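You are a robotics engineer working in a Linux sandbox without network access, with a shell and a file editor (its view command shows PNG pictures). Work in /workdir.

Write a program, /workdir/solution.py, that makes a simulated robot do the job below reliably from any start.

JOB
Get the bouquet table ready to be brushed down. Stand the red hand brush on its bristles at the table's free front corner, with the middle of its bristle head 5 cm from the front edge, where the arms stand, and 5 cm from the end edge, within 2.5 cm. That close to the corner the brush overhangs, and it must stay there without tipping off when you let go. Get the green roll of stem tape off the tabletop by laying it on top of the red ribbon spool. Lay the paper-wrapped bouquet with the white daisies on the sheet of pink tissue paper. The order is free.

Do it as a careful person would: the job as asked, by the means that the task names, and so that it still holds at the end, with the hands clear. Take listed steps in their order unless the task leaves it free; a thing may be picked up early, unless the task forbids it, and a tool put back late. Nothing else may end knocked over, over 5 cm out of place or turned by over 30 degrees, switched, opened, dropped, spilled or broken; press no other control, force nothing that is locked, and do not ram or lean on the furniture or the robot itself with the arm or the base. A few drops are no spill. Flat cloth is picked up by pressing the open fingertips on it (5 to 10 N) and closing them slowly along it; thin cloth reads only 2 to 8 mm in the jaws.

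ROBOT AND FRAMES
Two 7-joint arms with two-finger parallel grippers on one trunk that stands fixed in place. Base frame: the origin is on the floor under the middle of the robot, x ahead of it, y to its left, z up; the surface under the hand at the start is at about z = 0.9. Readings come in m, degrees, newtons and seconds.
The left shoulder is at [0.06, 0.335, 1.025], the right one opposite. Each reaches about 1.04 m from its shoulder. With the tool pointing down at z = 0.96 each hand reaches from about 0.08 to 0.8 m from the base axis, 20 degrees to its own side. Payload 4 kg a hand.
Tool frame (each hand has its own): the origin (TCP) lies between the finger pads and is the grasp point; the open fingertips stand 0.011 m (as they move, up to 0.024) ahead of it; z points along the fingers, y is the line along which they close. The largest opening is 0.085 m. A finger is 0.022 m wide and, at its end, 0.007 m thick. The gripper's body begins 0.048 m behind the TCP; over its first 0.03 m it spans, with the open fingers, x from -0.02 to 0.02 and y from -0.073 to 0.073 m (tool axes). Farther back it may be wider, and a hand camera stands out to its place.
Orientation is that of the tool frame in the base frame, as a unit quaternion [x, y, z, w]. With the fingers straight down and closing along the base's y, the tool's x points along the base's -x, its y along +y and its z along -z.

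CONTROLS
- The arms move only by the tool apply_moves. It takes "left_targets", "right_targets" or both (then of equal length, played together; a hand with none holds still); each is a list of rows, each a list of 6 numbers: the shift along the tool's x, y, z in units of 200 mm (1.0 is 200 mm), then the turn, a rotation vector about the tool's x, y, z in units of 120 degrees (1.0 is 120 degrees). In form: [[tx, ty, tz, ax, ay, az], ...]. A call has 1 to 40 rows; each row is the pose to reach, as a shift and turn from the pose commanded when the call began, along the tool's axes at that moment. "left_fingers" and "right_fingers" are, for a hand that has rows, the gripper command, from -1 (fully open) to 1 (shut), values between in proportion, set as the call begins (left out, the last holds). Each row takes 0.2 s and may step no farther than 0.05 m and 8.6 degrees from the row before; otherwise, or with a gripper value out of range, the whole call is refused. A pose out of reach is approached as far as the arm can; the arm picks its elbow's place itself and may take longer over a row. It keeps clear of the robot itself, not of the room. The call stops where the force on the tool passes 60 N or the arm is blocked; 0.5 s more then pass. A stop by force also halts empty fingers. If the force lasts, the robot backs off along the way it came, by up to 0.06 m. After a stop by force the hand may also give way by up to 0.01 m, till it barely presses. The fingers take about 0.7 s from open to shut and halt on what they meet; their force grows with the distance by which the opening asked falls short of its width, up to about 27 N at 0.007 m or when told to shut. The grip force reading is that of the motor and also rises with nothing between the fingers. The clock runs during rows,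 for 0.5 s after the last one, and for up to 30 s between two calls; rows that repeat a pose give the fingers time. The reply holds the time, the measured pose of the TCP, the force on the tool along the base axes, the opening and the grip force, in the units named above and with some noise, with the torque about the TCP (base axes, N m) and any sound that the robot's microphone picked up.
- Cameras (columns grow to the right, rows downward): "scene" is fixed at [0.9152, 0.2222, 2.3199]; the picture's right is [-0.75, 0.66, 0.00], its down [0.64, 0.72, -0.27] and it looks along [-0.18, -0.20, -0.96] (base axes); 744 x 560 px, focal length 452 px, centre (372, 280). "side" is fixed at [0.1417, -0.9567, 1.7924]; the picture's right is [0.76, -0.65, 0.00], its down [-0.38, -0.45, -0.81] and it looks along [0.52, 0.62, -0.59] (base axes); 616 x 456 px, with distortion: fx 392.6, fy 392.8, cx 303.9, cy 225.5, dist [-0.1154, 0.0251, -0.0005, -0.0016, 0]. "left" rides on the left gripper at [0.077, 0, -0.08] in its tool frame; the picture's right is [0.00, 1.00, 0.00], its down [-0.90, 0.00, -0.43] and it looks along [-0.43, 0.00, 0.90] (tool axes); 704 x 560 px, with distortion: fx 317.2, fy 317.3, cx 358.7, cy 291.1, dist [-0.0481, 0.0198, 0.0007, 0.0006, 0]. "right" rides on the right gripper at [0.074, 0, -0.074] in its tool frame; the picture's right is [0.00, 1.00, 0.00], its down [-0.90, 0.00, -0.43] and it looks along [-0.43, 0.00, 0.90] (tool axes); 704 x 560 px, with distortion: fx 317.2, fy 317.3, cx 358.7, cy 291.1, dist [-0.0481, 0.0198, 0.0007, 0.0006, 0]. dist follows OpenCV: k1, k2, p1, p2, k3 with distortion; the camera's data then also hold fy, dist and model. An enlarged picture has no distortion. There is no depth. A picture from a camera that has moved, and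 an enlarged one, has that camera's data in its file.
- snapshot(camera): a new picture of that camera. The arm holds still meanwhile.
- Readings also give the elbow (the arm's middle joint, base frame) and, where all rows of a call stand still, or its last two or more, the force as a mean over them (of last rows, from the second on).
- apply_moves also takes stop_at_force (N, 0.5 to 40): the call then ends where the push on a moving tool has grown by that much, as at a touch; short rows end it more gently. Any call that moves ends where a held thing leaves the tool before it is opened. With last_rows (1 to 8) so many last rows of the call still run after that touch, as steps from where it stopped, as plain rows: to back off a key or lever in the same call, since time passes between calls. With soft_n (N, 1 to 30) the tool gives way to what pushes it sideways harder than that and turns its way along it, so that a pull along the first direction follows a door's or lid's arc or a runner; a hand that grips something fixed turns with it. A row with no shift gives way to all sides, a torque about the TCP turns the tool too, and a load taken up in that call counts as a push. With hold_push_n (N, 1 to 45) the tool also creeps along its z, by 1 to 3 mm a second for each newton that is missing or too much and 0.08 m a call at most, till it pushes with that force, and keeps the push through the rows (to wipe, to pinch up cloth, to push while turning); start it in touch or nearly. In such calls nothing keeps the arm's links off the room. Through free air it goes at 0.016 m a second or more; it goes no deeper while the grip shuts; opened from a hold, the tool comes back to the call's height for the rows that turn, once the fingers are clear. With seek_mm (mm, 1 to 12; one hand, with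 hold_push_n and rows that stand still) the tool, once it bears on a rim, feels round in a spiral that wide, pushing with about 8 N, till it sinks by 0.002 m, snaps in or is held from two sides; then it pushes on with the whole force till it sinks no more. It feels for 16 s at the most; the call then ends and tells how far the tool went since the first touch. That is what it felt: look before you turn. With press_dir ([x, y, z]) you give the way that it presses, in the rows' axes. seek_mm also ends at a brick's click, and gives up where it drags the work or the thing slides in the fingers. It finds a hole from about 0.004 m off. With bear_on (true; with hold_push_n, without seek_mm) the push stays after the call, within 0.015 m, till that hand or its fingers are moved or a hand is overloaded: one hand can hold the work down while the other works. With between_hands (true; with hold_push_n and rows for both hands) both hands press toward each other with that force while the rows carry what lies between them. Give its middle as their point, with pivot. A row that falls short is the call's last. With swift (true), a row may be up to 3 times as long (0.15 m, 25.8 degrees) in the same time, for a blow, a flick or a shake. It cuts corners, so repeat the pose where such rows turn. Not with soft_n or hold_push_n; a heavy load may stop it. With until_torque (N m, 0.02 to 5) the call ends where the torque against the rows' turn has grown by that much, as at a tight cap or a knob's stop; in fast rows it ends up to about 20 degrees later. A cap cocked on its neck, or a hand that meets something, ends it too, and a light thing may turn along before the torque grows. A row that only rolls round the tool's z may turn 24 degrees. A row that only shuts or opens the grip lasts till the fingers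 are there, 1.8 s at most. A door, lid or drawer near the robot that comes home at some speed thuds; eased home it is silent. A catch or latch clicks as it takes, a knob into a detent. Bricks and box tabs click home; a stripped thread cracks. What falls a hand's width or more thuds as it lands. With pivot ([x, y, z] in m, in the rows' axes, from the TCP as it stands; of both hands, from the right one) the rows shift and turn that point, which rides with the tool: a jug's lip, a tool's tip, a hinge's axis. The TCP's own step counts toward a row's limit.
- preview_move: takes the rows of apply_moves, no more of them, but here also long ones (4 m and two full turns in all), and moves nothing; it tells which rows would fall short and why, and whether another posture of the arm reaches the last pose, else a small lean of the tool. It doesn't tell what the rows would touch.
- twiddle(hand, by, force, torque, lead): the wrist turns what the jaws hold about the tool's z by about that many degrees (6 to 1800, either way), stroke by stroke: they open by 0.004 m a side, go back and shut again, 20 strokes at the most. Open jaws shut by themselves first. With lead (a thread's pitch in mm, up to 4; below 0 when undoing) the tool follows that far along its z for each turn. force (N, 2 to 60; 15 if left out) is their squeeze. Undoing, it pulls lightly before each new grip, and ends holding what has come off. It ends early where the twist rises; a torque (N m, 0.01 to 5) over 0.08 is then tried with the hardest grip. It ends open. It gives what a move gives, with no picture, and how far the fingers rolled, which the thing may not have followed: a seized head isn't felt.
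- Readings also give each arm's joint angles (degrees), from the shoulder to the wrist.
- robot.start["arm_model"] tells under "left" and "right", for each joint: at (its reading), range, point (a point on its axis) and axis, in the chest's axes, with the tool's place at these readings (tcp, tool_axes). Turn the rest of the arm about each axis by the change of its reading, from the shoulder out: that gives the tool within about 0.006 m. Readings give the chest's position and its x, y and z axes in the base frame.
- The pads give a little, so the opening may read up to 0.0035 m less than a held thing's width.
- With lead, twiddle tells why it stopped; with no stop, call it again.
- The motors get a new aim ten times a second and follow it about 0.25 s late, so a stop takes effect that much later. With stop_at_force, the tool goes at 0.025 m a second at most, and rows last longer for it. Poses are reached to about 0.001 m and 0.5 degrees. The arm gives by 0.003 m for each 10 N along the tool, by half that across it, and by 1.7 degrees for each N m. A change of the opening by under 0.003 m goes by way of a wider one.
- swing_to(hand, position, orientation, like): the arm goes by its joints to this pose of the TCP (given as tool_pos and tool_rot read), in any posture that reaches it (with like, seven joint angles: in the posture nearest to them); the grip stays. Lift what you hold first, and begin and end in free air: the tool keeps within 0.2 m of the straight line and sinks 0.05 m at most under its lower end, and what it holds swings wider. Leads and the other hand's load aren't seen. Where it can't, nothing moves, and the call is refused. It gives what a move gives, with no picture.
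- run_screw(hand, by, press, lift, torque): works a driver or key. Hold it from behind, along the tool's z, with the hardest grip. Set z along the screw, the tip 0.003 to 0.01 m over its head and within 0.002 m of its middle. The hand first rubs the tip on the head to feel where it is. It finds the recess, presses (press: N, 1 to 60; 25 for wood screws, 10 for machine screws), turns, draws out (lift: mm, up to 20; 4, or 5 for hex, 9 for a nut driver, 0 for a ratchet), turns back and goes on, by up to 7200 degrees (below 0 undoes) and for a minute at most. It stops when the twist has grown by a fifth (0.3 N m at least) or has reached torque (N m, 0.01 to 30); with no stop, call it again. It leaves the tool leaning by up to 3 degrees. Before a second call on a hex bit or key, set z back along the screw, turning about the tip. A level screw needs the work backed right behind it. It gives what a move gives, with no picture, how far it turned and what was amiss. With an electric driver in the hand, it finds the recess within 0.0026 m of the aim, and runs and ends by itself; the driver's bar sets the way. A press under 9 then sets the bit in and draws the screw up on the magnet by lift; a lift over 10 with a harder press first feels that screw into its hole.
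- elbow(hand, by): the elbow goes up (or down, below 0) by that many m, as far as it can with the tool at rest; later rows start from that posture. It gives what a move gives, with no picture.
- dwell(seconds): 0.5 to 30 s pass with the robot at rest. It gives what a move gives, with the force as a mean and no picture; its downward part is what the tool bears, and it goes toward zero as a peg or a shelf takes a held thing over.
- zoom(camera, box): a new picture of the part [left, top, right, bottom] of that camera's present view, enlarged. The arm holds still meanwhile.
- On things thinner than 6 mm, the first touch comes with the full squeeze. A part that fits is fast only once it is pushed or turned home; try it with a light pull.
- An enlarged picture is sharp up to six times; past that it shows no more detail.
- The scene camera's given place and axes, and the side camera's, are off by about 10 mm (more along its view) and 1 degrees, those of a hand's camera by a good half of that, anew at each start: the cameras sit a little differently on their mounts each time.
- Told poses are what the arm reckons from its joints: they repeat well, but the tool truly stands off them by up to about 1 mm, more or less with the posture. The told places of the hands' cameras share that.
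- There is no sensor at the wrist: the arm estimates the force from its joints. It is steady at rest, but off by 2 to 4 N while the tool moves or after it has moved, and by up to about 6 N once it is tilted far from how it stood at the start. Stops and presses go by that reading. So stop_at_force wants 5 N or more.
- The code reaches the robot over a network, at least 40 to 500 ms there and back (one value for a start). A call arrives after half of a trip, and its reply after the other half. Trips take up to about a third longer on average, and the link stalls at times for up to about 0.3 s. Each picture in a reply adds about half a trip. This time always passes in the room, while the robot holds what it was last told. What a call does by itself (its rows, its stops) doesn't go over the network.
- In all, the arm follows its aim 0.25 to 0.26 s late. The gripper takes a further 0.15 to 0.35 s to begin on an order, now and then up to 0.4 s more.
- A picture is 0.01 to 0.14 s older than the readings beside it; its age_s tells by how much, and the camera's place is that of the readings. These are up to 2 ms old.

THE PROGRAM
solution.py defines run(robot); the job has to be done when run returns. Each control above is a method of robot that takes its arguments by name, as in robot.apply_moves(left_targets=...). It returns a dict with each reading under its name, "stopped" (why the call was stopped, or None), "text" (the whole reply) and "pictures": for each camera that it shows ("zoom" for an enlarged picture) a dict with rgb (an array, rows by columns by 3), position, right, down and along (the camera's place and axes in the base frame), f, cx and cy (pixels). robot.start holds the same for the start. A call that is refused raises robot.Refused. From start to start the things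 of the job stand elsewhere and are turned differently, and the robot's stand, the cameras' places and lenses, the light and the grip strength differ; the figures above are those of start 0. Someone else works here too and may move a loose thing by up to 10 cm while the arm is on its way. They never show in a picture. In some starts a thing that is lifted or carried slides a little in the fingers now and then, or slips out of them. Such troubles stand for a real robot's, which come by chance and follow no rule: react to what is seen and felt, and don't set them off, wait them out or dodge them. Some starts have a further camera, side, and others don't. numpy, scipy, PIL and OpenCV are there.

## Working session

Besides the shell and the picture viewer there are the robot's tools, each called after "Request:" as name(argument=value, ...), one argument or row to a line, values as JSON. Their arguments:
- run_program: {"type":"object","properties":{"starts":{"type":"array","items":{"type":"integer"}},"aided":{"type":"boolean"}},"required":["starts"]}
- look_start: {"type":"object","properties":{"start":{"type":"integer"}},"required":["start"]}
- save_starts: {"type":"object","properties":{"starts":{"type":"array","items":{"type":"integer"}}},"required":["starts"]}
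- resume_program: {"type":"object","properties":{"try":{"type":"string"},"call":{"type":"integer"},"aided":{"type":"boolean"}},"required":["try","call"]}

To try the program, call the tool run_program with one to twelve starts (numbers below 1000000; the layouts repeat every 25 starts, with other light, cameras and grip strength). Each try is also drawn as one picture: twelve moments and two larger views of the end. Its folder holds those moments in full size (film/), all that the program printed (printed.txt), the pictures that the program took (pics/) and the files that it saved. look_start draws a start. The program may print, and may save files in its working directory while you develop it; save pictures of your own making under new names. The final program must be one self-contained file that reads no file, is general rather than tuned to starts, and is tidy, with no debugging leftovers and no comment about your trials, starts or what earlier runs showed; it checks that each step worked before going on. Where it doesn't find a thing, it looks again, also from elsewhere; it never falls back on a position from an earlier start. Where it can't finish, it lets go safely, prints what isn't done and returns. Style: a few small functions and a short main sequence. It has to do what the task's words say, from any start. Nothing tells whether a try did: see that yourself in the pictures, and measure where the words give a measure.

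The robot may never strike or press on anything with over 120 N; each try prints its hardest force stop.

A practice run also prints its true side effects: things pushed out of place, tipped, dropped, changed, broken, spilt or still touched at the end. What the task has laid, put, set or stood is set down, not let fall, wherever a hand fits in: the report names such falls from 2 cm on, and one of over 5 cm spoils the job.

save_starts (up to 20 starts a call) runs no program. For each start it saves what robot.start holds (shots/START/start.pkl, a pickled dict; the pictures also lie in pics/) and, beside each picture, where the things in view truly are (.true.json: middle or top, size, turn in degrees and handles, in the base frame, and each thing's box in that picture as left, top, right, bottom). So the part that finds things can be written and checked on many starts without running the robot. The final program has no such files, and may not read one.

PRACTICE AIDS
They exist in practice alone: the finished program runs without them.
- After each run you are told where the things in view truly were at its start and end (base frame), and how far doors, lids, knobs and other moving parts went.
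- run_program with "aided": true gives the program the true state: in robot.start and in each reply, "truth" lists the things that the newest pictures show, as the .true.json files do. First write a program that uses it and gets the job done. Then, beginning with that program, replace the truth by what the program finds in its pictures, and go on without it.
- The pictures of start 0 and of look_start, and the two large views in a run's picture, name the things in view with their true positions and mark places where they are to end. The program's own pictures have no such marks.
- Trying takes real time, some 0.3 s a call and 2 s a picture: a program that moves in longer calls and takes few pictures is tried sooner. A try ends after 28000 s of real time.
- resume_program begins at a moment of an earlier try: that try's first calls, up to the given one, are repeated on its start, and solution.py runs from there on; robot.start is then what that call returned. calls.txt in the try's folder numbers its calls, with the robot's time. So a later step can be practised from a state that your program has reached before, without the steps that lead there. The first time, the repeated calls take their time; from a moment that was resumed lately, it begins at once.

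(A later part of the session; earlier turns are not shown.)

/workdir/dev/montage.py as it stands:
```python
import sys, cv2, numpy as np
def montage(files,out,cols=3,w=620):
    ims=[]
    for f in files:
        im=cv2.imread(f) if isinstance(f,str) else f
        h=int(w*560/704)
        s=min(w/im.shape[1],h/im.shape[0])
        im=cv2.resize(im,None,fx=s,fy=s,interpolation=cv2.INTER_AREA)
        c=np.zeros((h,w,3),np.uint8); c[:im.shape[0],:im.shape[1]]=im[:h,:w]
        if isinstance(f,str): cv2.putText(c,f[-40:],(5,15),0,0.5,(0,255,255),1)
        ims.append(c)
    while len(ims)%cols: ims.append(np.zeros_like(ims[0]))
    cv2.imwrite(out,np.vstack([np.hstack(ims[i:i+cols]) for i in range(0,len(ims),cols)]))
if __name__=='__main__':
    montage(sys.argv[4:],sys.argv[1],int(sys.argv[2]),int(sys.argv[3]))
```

View /workdir/pics/m_scene.png

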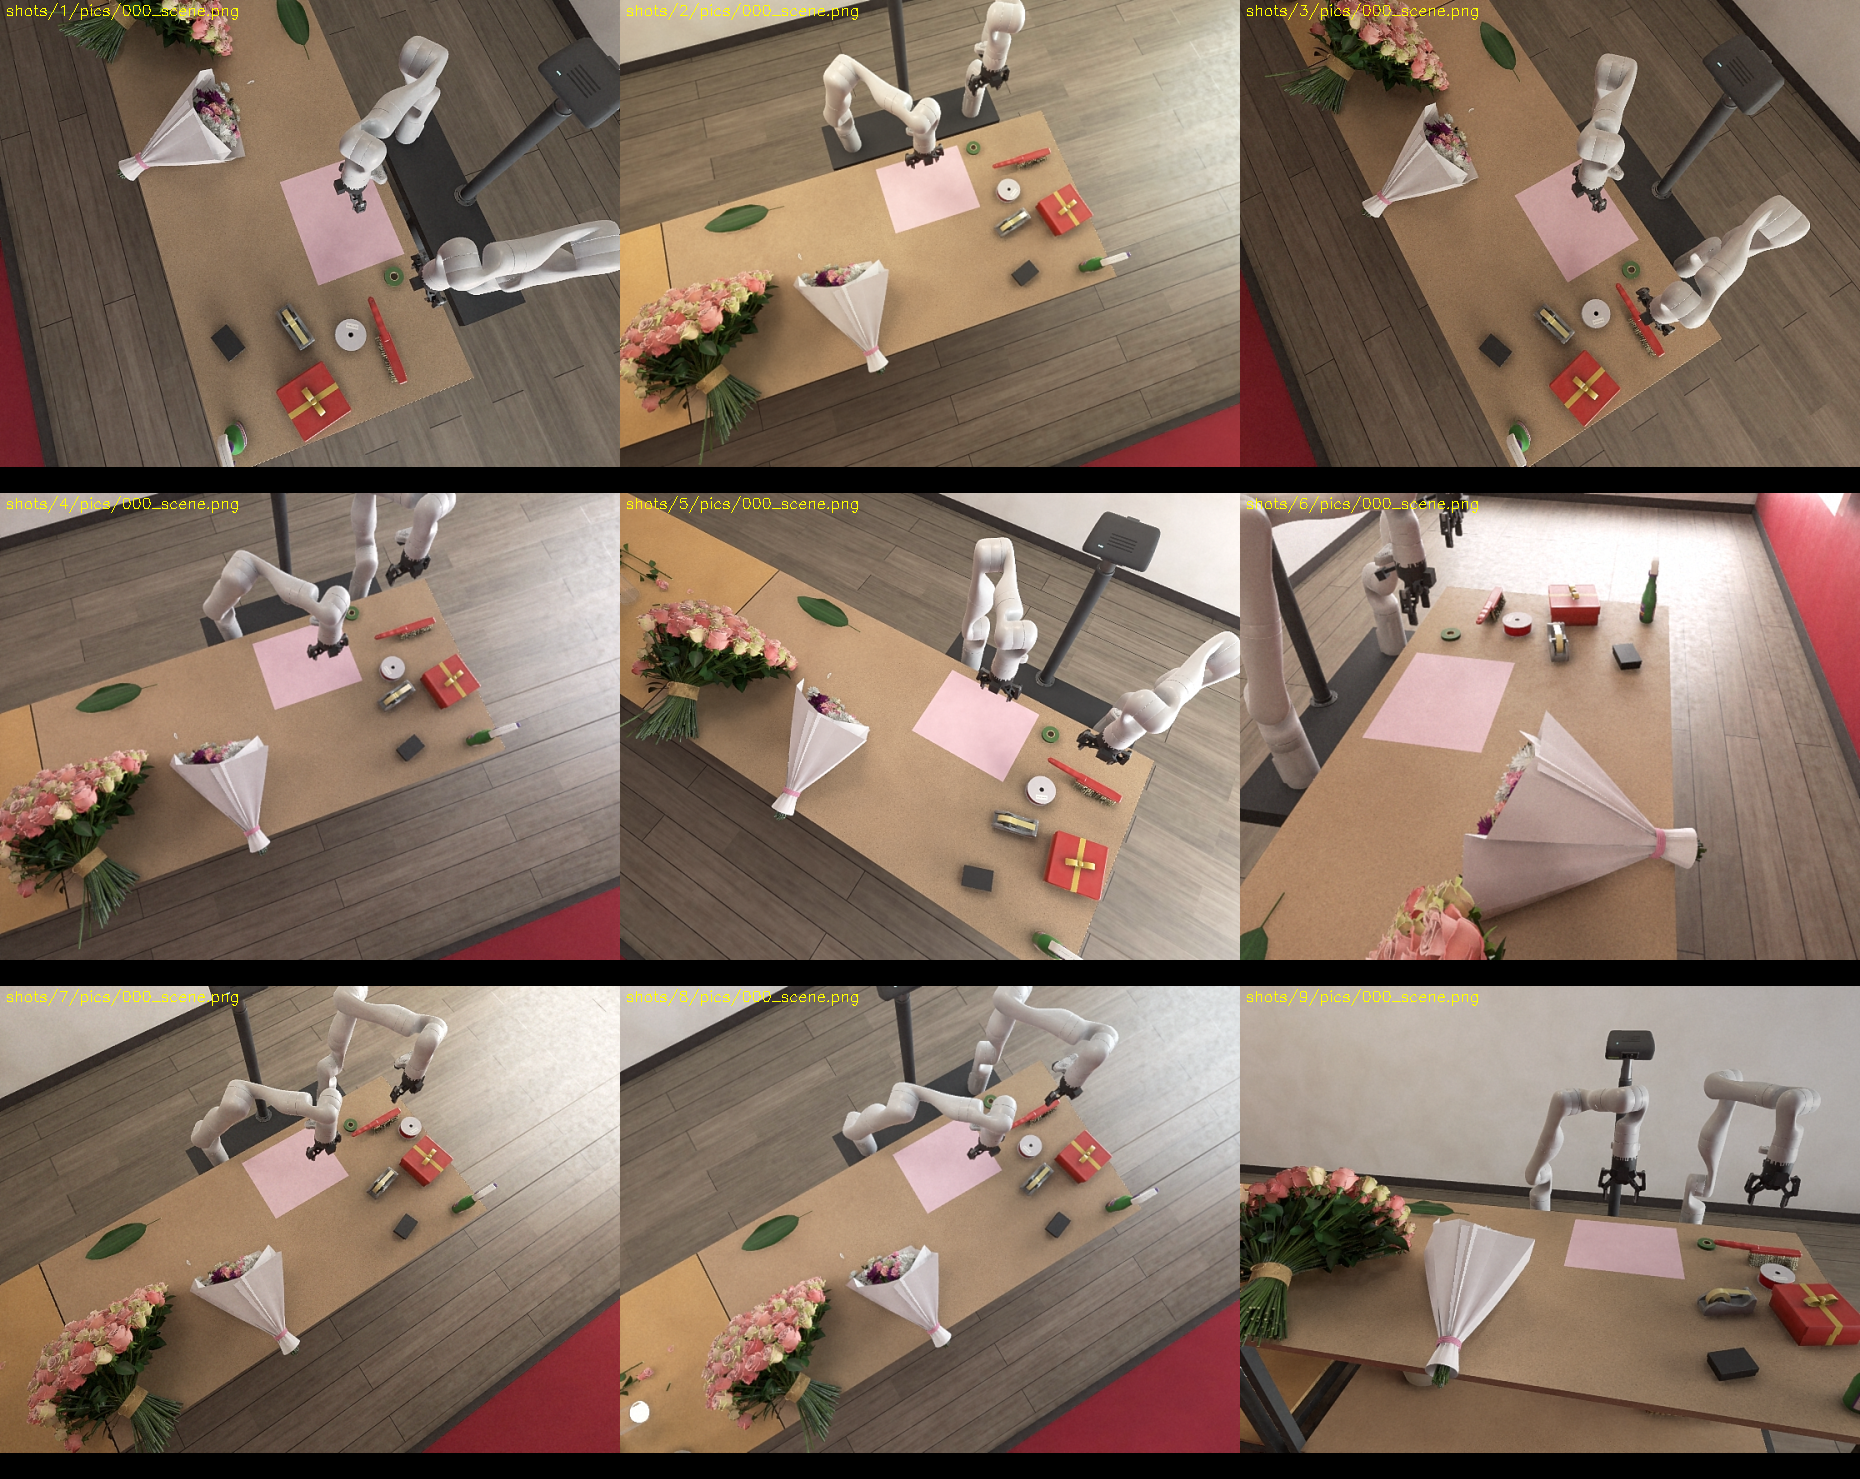

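View /workdir/pics/m_left.png

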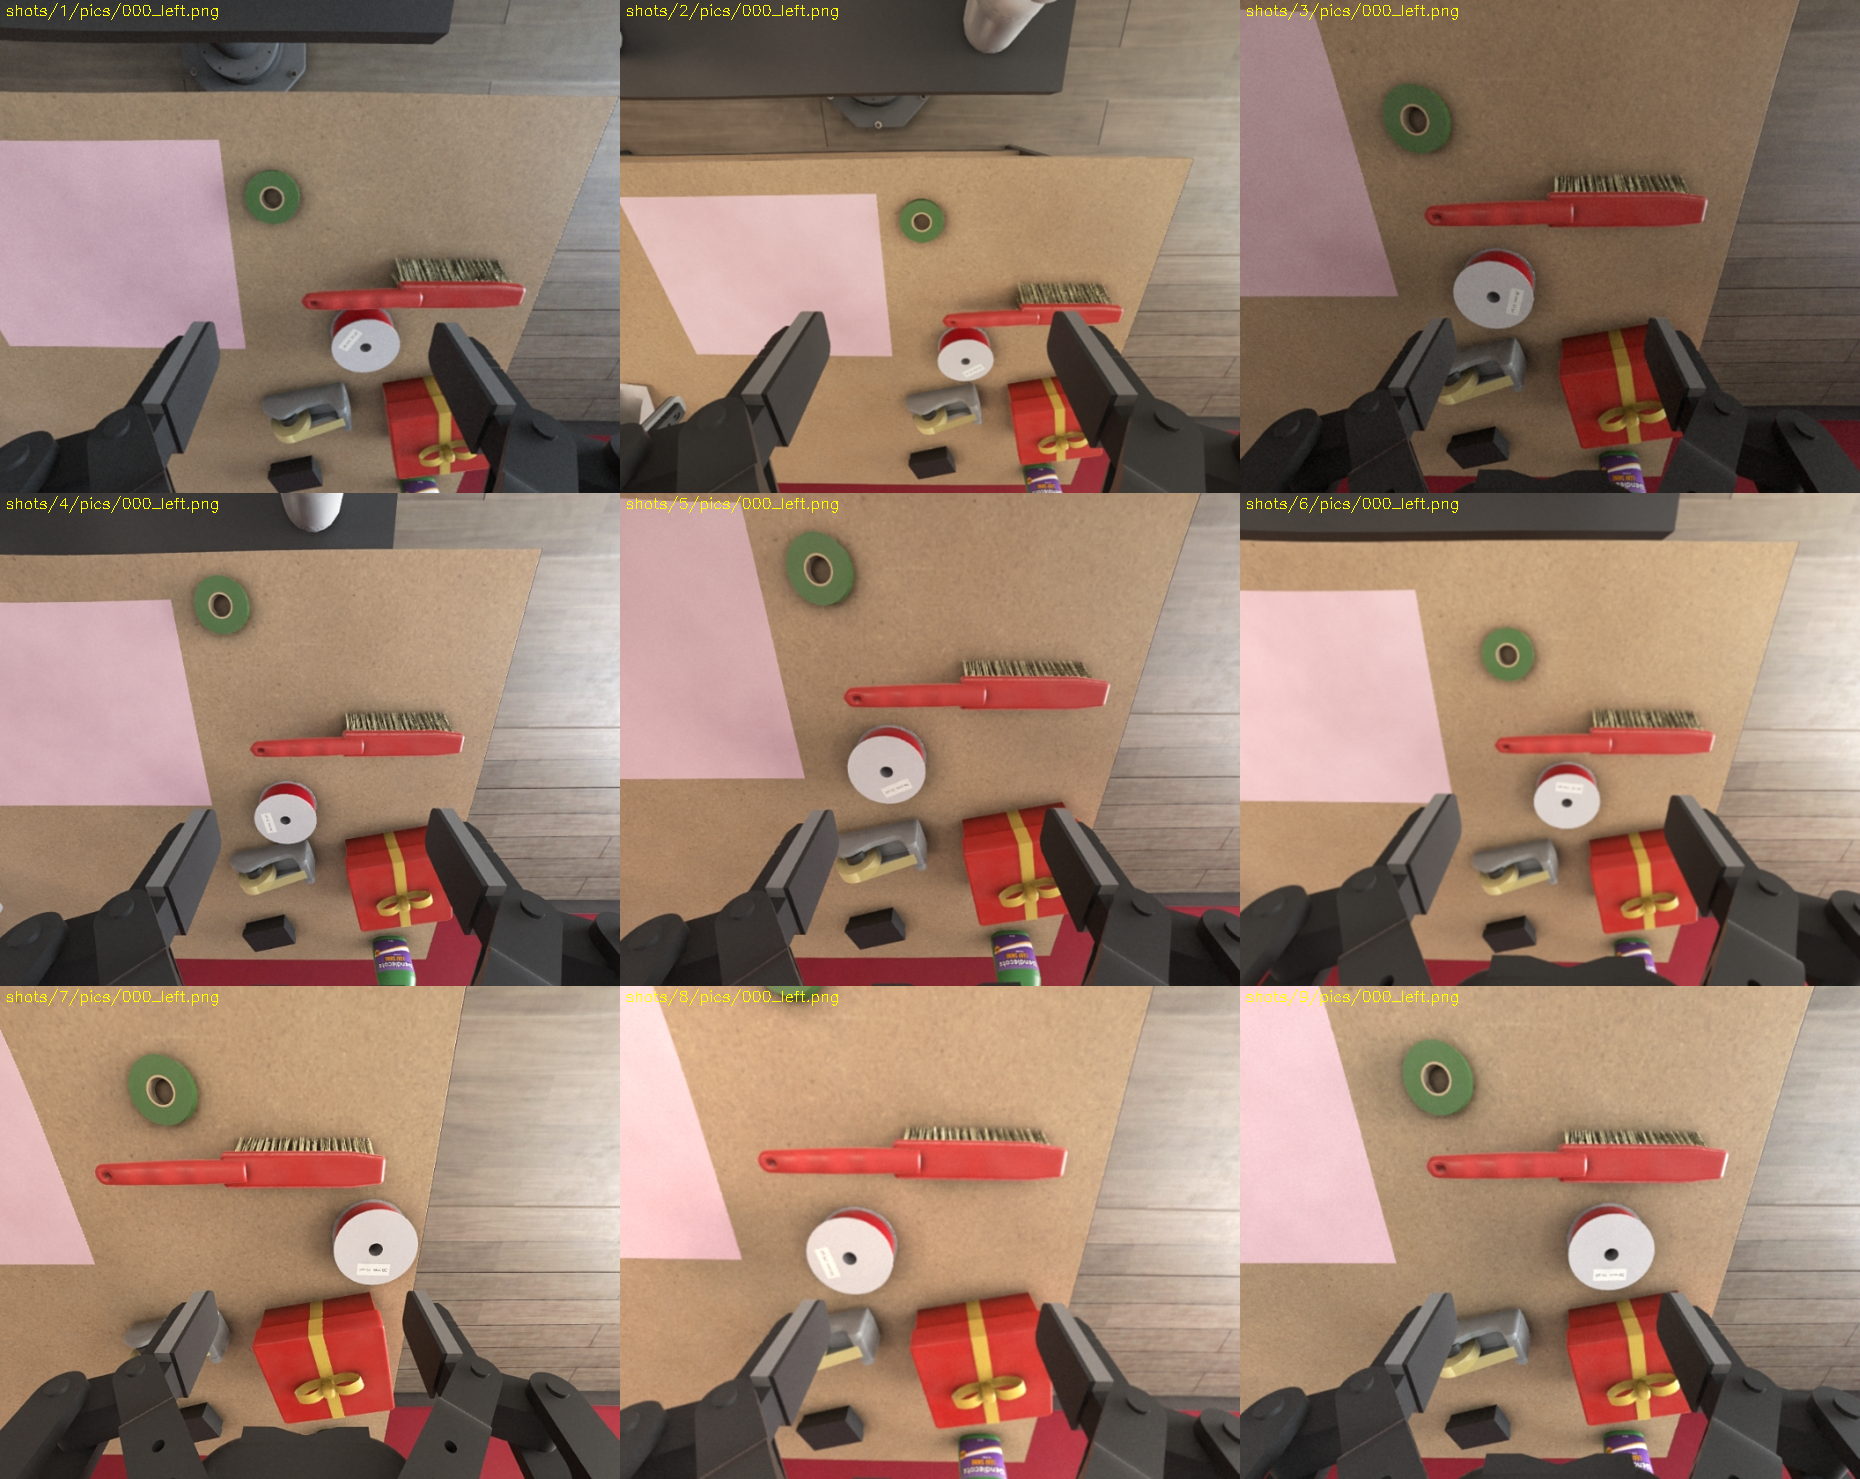

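View /workdir/pics/m_right.png

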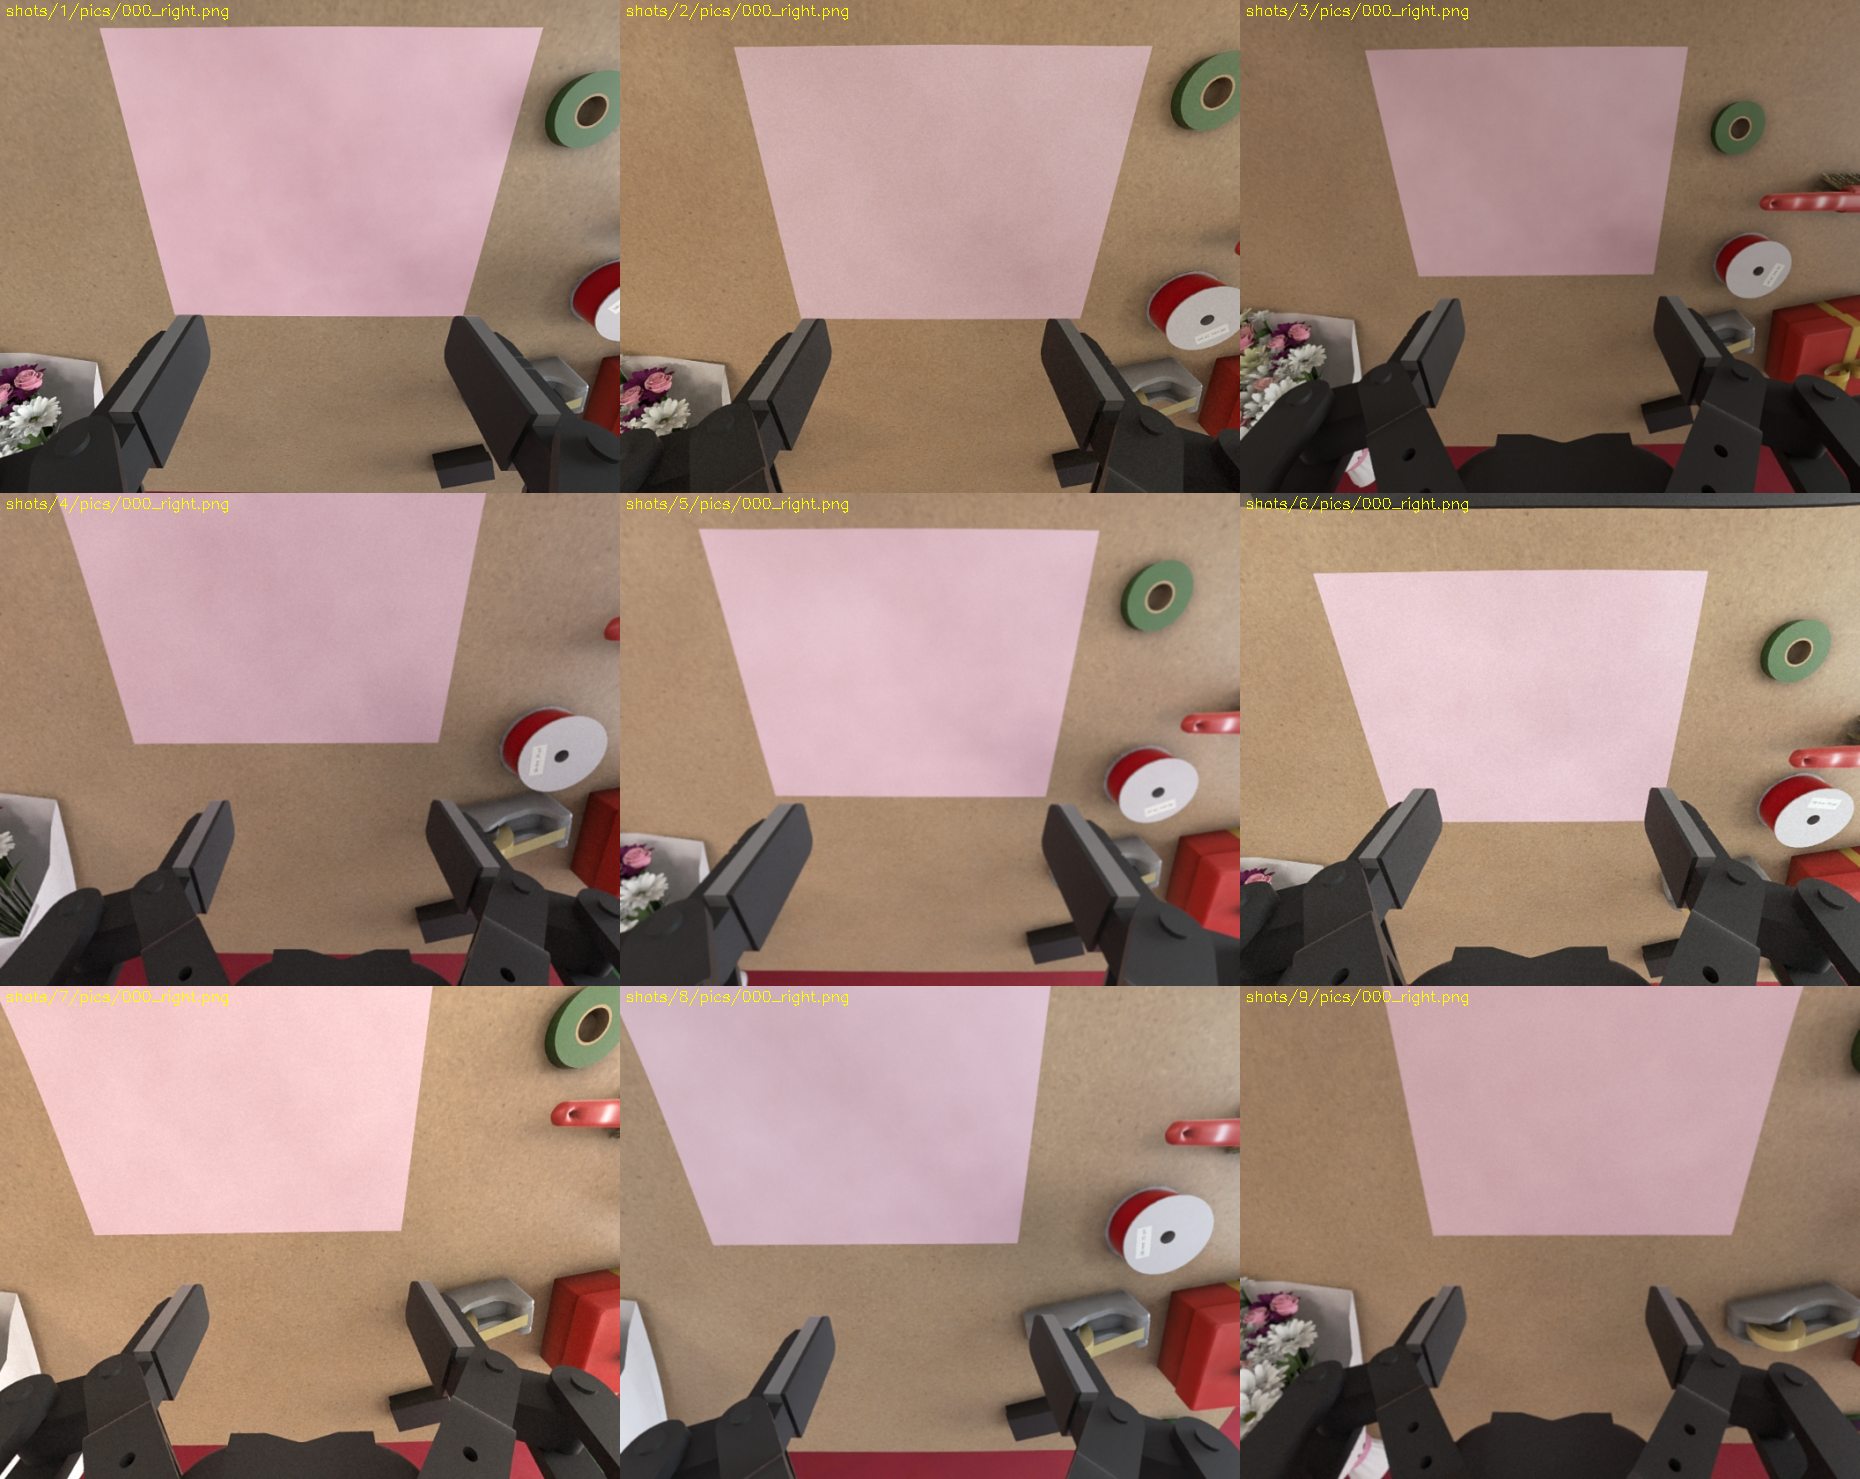

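View /workdir/pics/m_side.png

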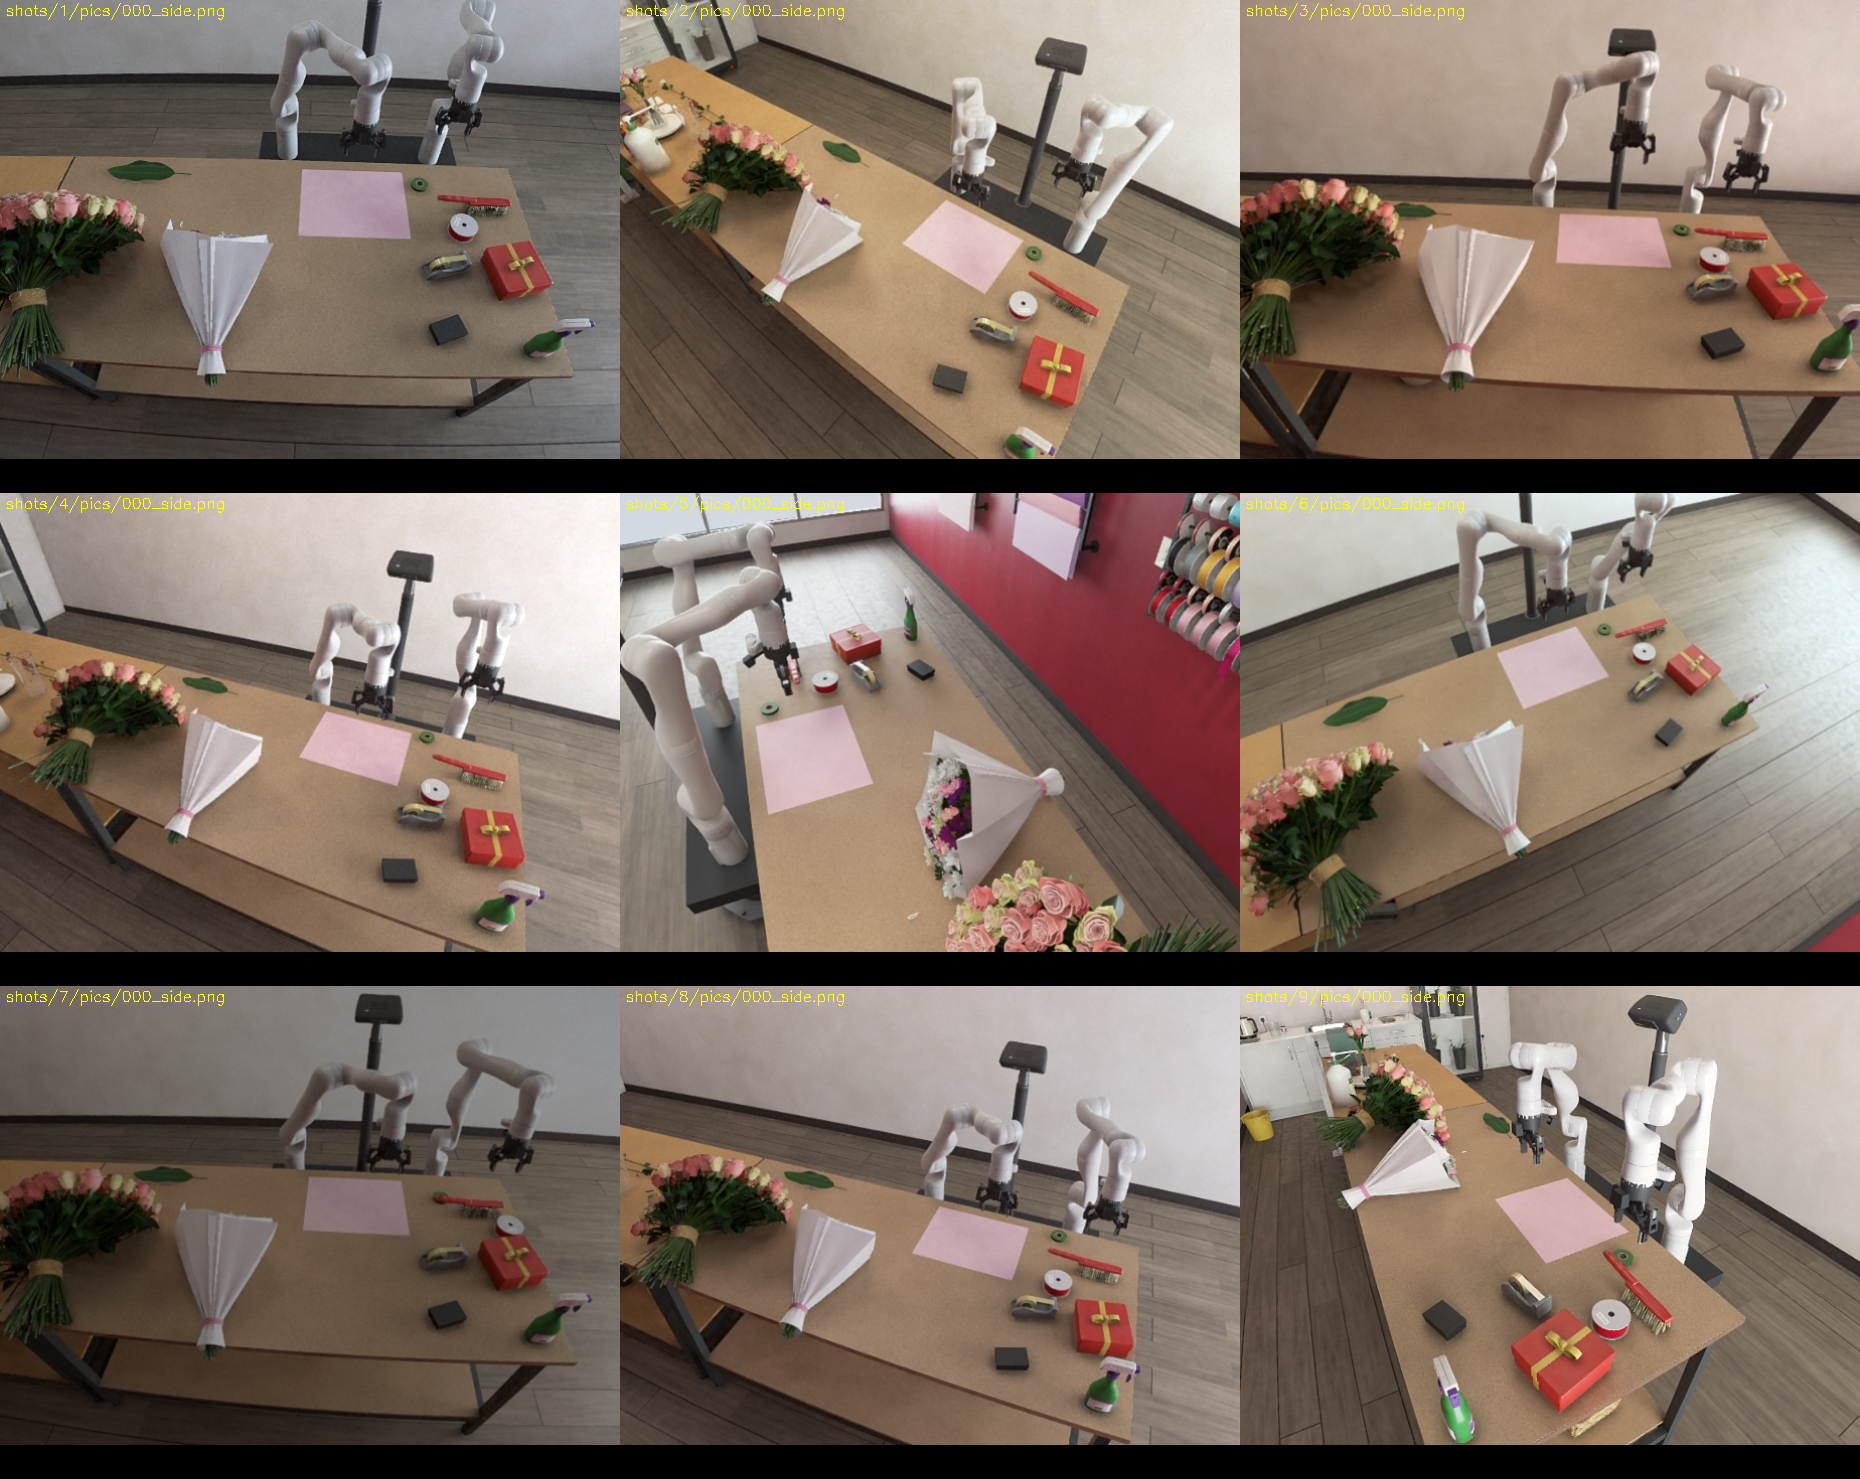

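```bash
cd /workdir; cat > dev/lib0.py <<'E'
import numpy as np, cv2, pickle
from scipy.spatial.transform import Rotation as Rot, Slerp
np.set_printoptions(precision=4, suppress=True, linewidth=200)
def unit(v):
    v=np.asarray(v,float); return v/np.linalg.norm(v)
def frame(z,x):
    z=unit(z); x=np.asarray(x,float); x=unit(x-z*(x@z)); return np.column_stack([x,np.cross(z,x),z])
def down(yaw):
    a=np.radians(yaw); return frame([0,0,-1],[-np.cos(a),-np.sin(a),0])
class Bot:
    def __init__(s,robot):
        s.r=robot; s.last=robot.start; s.n=0
    def pose(s,h):
        return np.array(s.last[h+'_tool_pos']),Rot.from_quat(s.last[h+'_tool_rot']).as_matrix()
    def rows(s,h,p,R,step,turn):
        p0,R0=s.pose(h)
        if R is None: R=R0
        if p is None: p=p0
        d=R0.T@(np.asarray(p)-p0); w=Rot.from_matrix(R0.T@R).as_rotvec(degrees=True)
        n=max(1,int(np.ceil(max(np.linalg.norm(d)/step,np.linalg.norm(w)/turn))))
        return [list(map(float,np.r_[d*k/n/0.2,w*k/n/120])) for k in range(1,n+1)]
    def move(s,h,p=None,R=None,step=0.04,turn=8,fingers=None,hold=0,**kw):
        while True:
            rows=s.rows(h,p,R,step,turn); rows+= [rows[-1]]*hold
            a={h+'_targets':rows[:40]}
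            if fingers is not None: a[h+'_fingers']=fingers
            s.last=s.r.apply_moves(**a,**kw)
            if len(rows)<=40 or s.last['stopped']: break
        s.show(h,'move')
        return s.last
    def show(s,h,tag=''):
        l=s.last
        print(tag,h,'t',l['time_s'],l[h+'_tool_pos'],'F',l[h+'_wrist_force'],'T',l[h+'_ft_torque'],'w',l[h+'_grip_width'],l[h+'_gripper_force'],'q',l[h+'_joint angles'],'STOP',l['stopped'])
    def swing(s,h,p,R,**kw):
        s.last=s.r.swing_to(hand=h,position=list(map(float,p)),orientation=list(map(float,Rot.from_matrix(R).as_quat())),**kw); s.show(h,'swing')
    def grip(s,h,w):
        s.last=s.r.apply_moves(**{h+'_targets':[[0]*6]*3,h+'_fingers':float(np.clip(1-2*w/0.085,-1,1))}); s.show(h,'grip')
    def dwell(s,h,t=1):
        s.last=s.r.dwell(seconds=t); s.show(h,'dwell')
    def snap(s,c):
        r=s.r.snapshot(camera=c); s.save(r,c); return r
    def save(s,r,c):
        s.n+=1
        pickle.dump(dict(r),open(f'r{s.n:02d}_{c}.pkl','wb'))
    def zoom_at(s,c,P,rad):
        cam=s.r.start['pictures'][c]
        uv=project(cam,P); d=(np.asarray(P)-cam['position'])@cam['along']; q=rad/d*cam['f']
        H,W=cam['rgb'].shape[:2]
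        box=[int(max(0,uv[0]-q)),int(max(0,uv[1]-q*.8)),int(min(W,uv[0]+q)),int(min(H,uv[1]+q*.8))]
        r=s.r.zoom(camera=c,box=box); s.save(r,'zoom'+c); return r
def Kof(c): return np.array([[c['f'],0,c['cx']],[0,c.get('fy',c['f']),c['cy']],[0,0,1.]])
def Dof(c): return np.array(c.get('dist',np.zeros(5)),float)
def Aof(c): return np.array([c['right'],c['down'],c['along']],float)
def project(c,P):
    P=np.asarray(P,float); q=(P.reshape(-1,3)-c['position'])@Aof(c).T
    uv=cv2.projectPoints(q,np.zeros(3),np.zeros(3),Kof(c),Dof(c))[0]
    return uv.reshape(P.shape[:-1]+(2,))
def rays(c,uv):
    uv=np.asarray(uv,float); n=cv2.undistortPoints(uv.reshape(-1,1,2),Kof(c),Dof(c)).reshape(-1,2)
    d=np.c_[n,np.ones(len(n))]@Aof(c); d/=np.linalg.norm(d,axis=1)[:,None]
    return d.reshape(uv.shape[:-1]+(3,))
def onplane(c,uv,z):
    d=rays(c,uv); return c['position']+d*((z-c['position'][2])/d[...,2:3])
def truth(r,name):
    t=r.get('truth') or []
    if isinstance(t,dict): t=t.get('things',[])
    for o in t:
        if name in o['name']: return o
def cam_pose(b,h,eye,target,up):
    "tool pose that puts the hand camera at eye, looking at target, camera side toward up"
    c=b.r.start['pictures'][h]; st=b.r.start
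    p0=np.array(st[h+'_tool_pos']); R0=Rot.from_quat(st[h+'_tool_rot']).as_matrix()
    off=R0.T@(c['position']-p0); C=R0.T@frame(c['along'],-c['down'])
    R=frame(np.asarray(target)-np.asarray(eye),up)@C.T
    return np.asarray(eye)-R@off,R
E
cat > dev/e1.py <<'E'
def run(robot):
    b=Bot(robot)
    print(robot.start.get('truth'))
    B=np.array(truth(robot.start,'daisy')['centre'])
    for c in ('scene','side'):
        if c in robot.start['pictures']: b.zoom_at(c,B,0.33)
    h='right'
    p,R=b.pose(h)
    b.move(h,[0.42,-0.3,1.3])
    print(b.last['text'], b.last.keys(), b.last['pictures'].keys())
    for eye,tg in [([-0.42,0,0.42],[-0.1,0,0]),([-0.50,0,0.2],[-0.1,0,0]),([-0.45,0.25,0.3],[-0.1,0,0]),([-0.2,0.4,0.3],[-0.05,0,0]),([-0.15,0,0.45],[0,0,0]),([-0.35,-0.25,0.42],[-0.05,0,0])]:
        p,R=cam_pose(b,h,B+eye,B+tg,[0,0,1])
        try: b.swing(h,p,R)
        except robot.Refused as e: print('refused',e); continue
        r=b.snap(h)
    print(r['text'])
E
cat dev/lib0.py dev/e1.py > solution.py
```

```text
(no output)
```

Request:
run_program(
  starts=[3],
  aided=true,
)

```text
start 3: the program ran to its end; ended at 35 s after 13 calls; force stops 0; side effects: none; picture: runs/002_start3/film.png
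truly, at the start (base frame, m): hand brush middle [0.39, 0.389, 0.939], turned 90.0 degrees; bouquet table middle [0.585, -0.31, 0.45], turned -90.0 degrees; stem tape middle [0.303, 0.232, 0.906], turned -43.0 degrees; new ribbon spool middle [0.505, 0.299, 0.92], turned -15.0 degrees; wrapped daisy bouquet middle [0.826, -0.509, 1.028], turned -90.0 degrees; tissue paper middle [0.37, -0.05, 0.9], its own corners [[0.21, 0.15, 0.9], [0.21, -0.25, 0.9], [0.53, -0.25, 0.9], [0.53, 0.15, 0.9]], 100% lying open; box lid middle [0.67, 0.48, 0.972], turned -78.0 degrees; tape dispenser middle [0.65, 0.25, 0.936], turned -75.0 degrees; gift box middle [0.67, 0.48, 0.936], turned -78.0 degrees
truly, at the end (base frame, m): hand brush middle [0.39, 0.389, 0.939], turned 90.0 degrees; bouquet table middle [0.585, -0.31, 0.45], turned -90.0 degrees; stem tape middle [0.303, 0.232, 0.906], turned -43.0 degrees; new ribbon spool middle [0.505, 0.299, 0.92], turned -15.0 degrees; wrapped daisy bouquet middle [0.826, -0.509, 1.028], turned -90.0 degrees; tissue paper middle [0.37, -0.05, 0.9], its own corners [[0.21, 0.15, 0.9], [0.21, -0.25, 0.9], [0.53, -0.25, 0.9], [0.53, 0.15, 0.9]], 100% lying open; box lid middle [0.67, 0.48, 0.972], turned -78.0 degrees; tape dispenser middle [0.65, 0.25, 0.936], turned -75.0 degrees; gift box middle [0.67, 0.48, 0.936], turned -78.0 degrees
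, 0.972]}, {'name': 'gift box', 'centre': [0.67, 0.48, 0.936], 'size': [0.161, 0.161, 0.072], 'yaw': -78.0, 'tilt': 0, 'foot_top_z': [0.9, 0.972]}]
move right t 2.4 [0.4049, -0.2055, 1.2736] F [-0.5, -0.6, 0.2] T [0.03, -0.03, -0.04] w 0.0853 0.1 q [19.4, 11.8, -0.4, 50.4, 0.1, 117.3, 160.3] STOP None
time_s: 2.4
left_tool_pos: [0.3924, 0.3755, 1.1453]
left_tool_rot: [0.003, 1.0, 0.0, 0.001]
left_wrist_force: [1.2, 1.3, -0.1]
left_ft_torque: [-0.24, 0.17, 0.05]
left_grip_width: 0.0853
left_gripper_force: 0.0
left_joint angles: [0.4, 2.6, 9.0, 85.6, -0.4, 91.7, -171.1]
left_elbow: [0.0798, 0.3348, 1.4449]
right_tool_pos: [0.4049, -0.2055, 1.2736]
right_tool_rot: [0.0, 1.0, 0.001, 0.003]
right_wrist_force: [-0.5, -0.6, 0.2]
right_ft_torque: [0.03, -0.03, -0.04]
right_grip_width: 0.0853
right_gripper_force: 0.1
right_joint angles: [19.4, 11.8, -0.4, 50.4, 0.1, 117.3, 160.3]
right_elbow: [0.143, -0.3058, 1.437]
right hand out of reach, approached as far as the arm can: row 6 (row 6: joint 6 at its end (1 is at the shoulder); short by 0.025 m and 0.0 degrees)
right joints allow a turn about the tool's z of: [340.0, -20.0]
chest position: [-0.0001, -0.0001, 1.0247]
chest axes: [[1.0, -0.0001, 0.0], [0.0001, 1.0, 0.0], [0.0, 0.0, 1.0]] dict_keys(['stopped', 'text', 'time_s', 'left_tool_pos', 'left_tool_rot', 'left_wrist_force', 'left_ft_torque', 'left_grip_width', 'left_gripper_force', 'left_joint angles', 'left_elbow', 'right_tool_pos', 'right_tool_rot', 'right_wrist_force', 'right_ft_torque', 'right_grip_width', 'right_gripper_force', 'right_joint angles', 'right_elbow', 'right hand out of reach, approached as far as the arm can', "right joints allow a turn about the tool's z of", 'chest position', 'chest axes', 'truth', 'pictures']) dict_keys([])
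swing right t 8.0 [0.4411, -0.5083, 1.3429] F [-0.8, -0.2, 0.3] T [0.17, 0.17, -0.28] w 0.0853 0.0 q [-57.7, -14.0, 1.4, 94.7, -55.1, 68.1, 66.0] STOP None
refused it found no way there; nothing moved
swing right t 16.6 [0.4301, -0.2964, 1.2386] F [1.3, -2.4, -0.5] T [0.3, 0.14, -0.08] w 0.0853 0.0 q [-16.8, -9.4, -65.7, 122.3, -103.3, -76.0, 63.2] STOP None
swing right t 21.7 [0.6494, -0.17, 1.2389] F [1.1, -2.8, -2.9] T [-0.19, -0.01, -0.14] w 0.0853 0.0 q [47.5, 55.0, 19.8, 31.3, -114.8, -107.5, 92.4] STOP None
swing right t 34.3 [0.6755, -0.5084, 1.3669] F [0.4, -0.4, 1.6] T [0.13, 0.41, -0.16] w 0.0853 0.1 q [-24.1, 26.3, -0.2, 26.9, -16.1, 85.6, 19.1] STOP None
refused it found no way there; nothing moved
taken
```

```bash
cd /workdir; ls -R runs/002_start3; cat runs/002_start3/calls.txt; python3 dev/montage.py pics/m.png 3 660 runs/002_start3/pics/0*[1-9]_*.png
```

```text
runs/002_start3:
calls.txt
film
film.png
pics
printed.txt
r01_zoomscene.pkl
r02_zoomside.pkl
r03_right.pkl
r04_right.pkl
r05_right.pkl
r06_right.pkl
solution.py

runs/002_start3/film:
00_0s.png
01_0s.png
02_8s.png
03_8s.png
04_17s.png
05_17s.png
06_22s.png
07_22s.png
08_34s.png
09_34s.png
10_35s.png
11_35s.png

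runs/002_start3/pics:
000_left.json
000_left.png
000_right.json
000_right.png
000_scene.json
000_scene.png
000_side.json
000_side.png
001_zoom.json
001_zoom.png
002_zoom.json
002_zoom.png
006_right.json
006_right.png
010_right.json
010_right.png
013_right.json
013_right.png
016_right.json
016_right.png
1 0.1 s zoom
2 0.4 s zoom
3 2.4 s apply_moves
4 8.0 s swing_to
5 8.2 s snapshot
6 16.6 s swing_to
7 16.8 s snapshot
8 21.7 s swing_to
9 21.9 s snapshot
10 34.3 s swing_to
11 34.4 s snapshot
```

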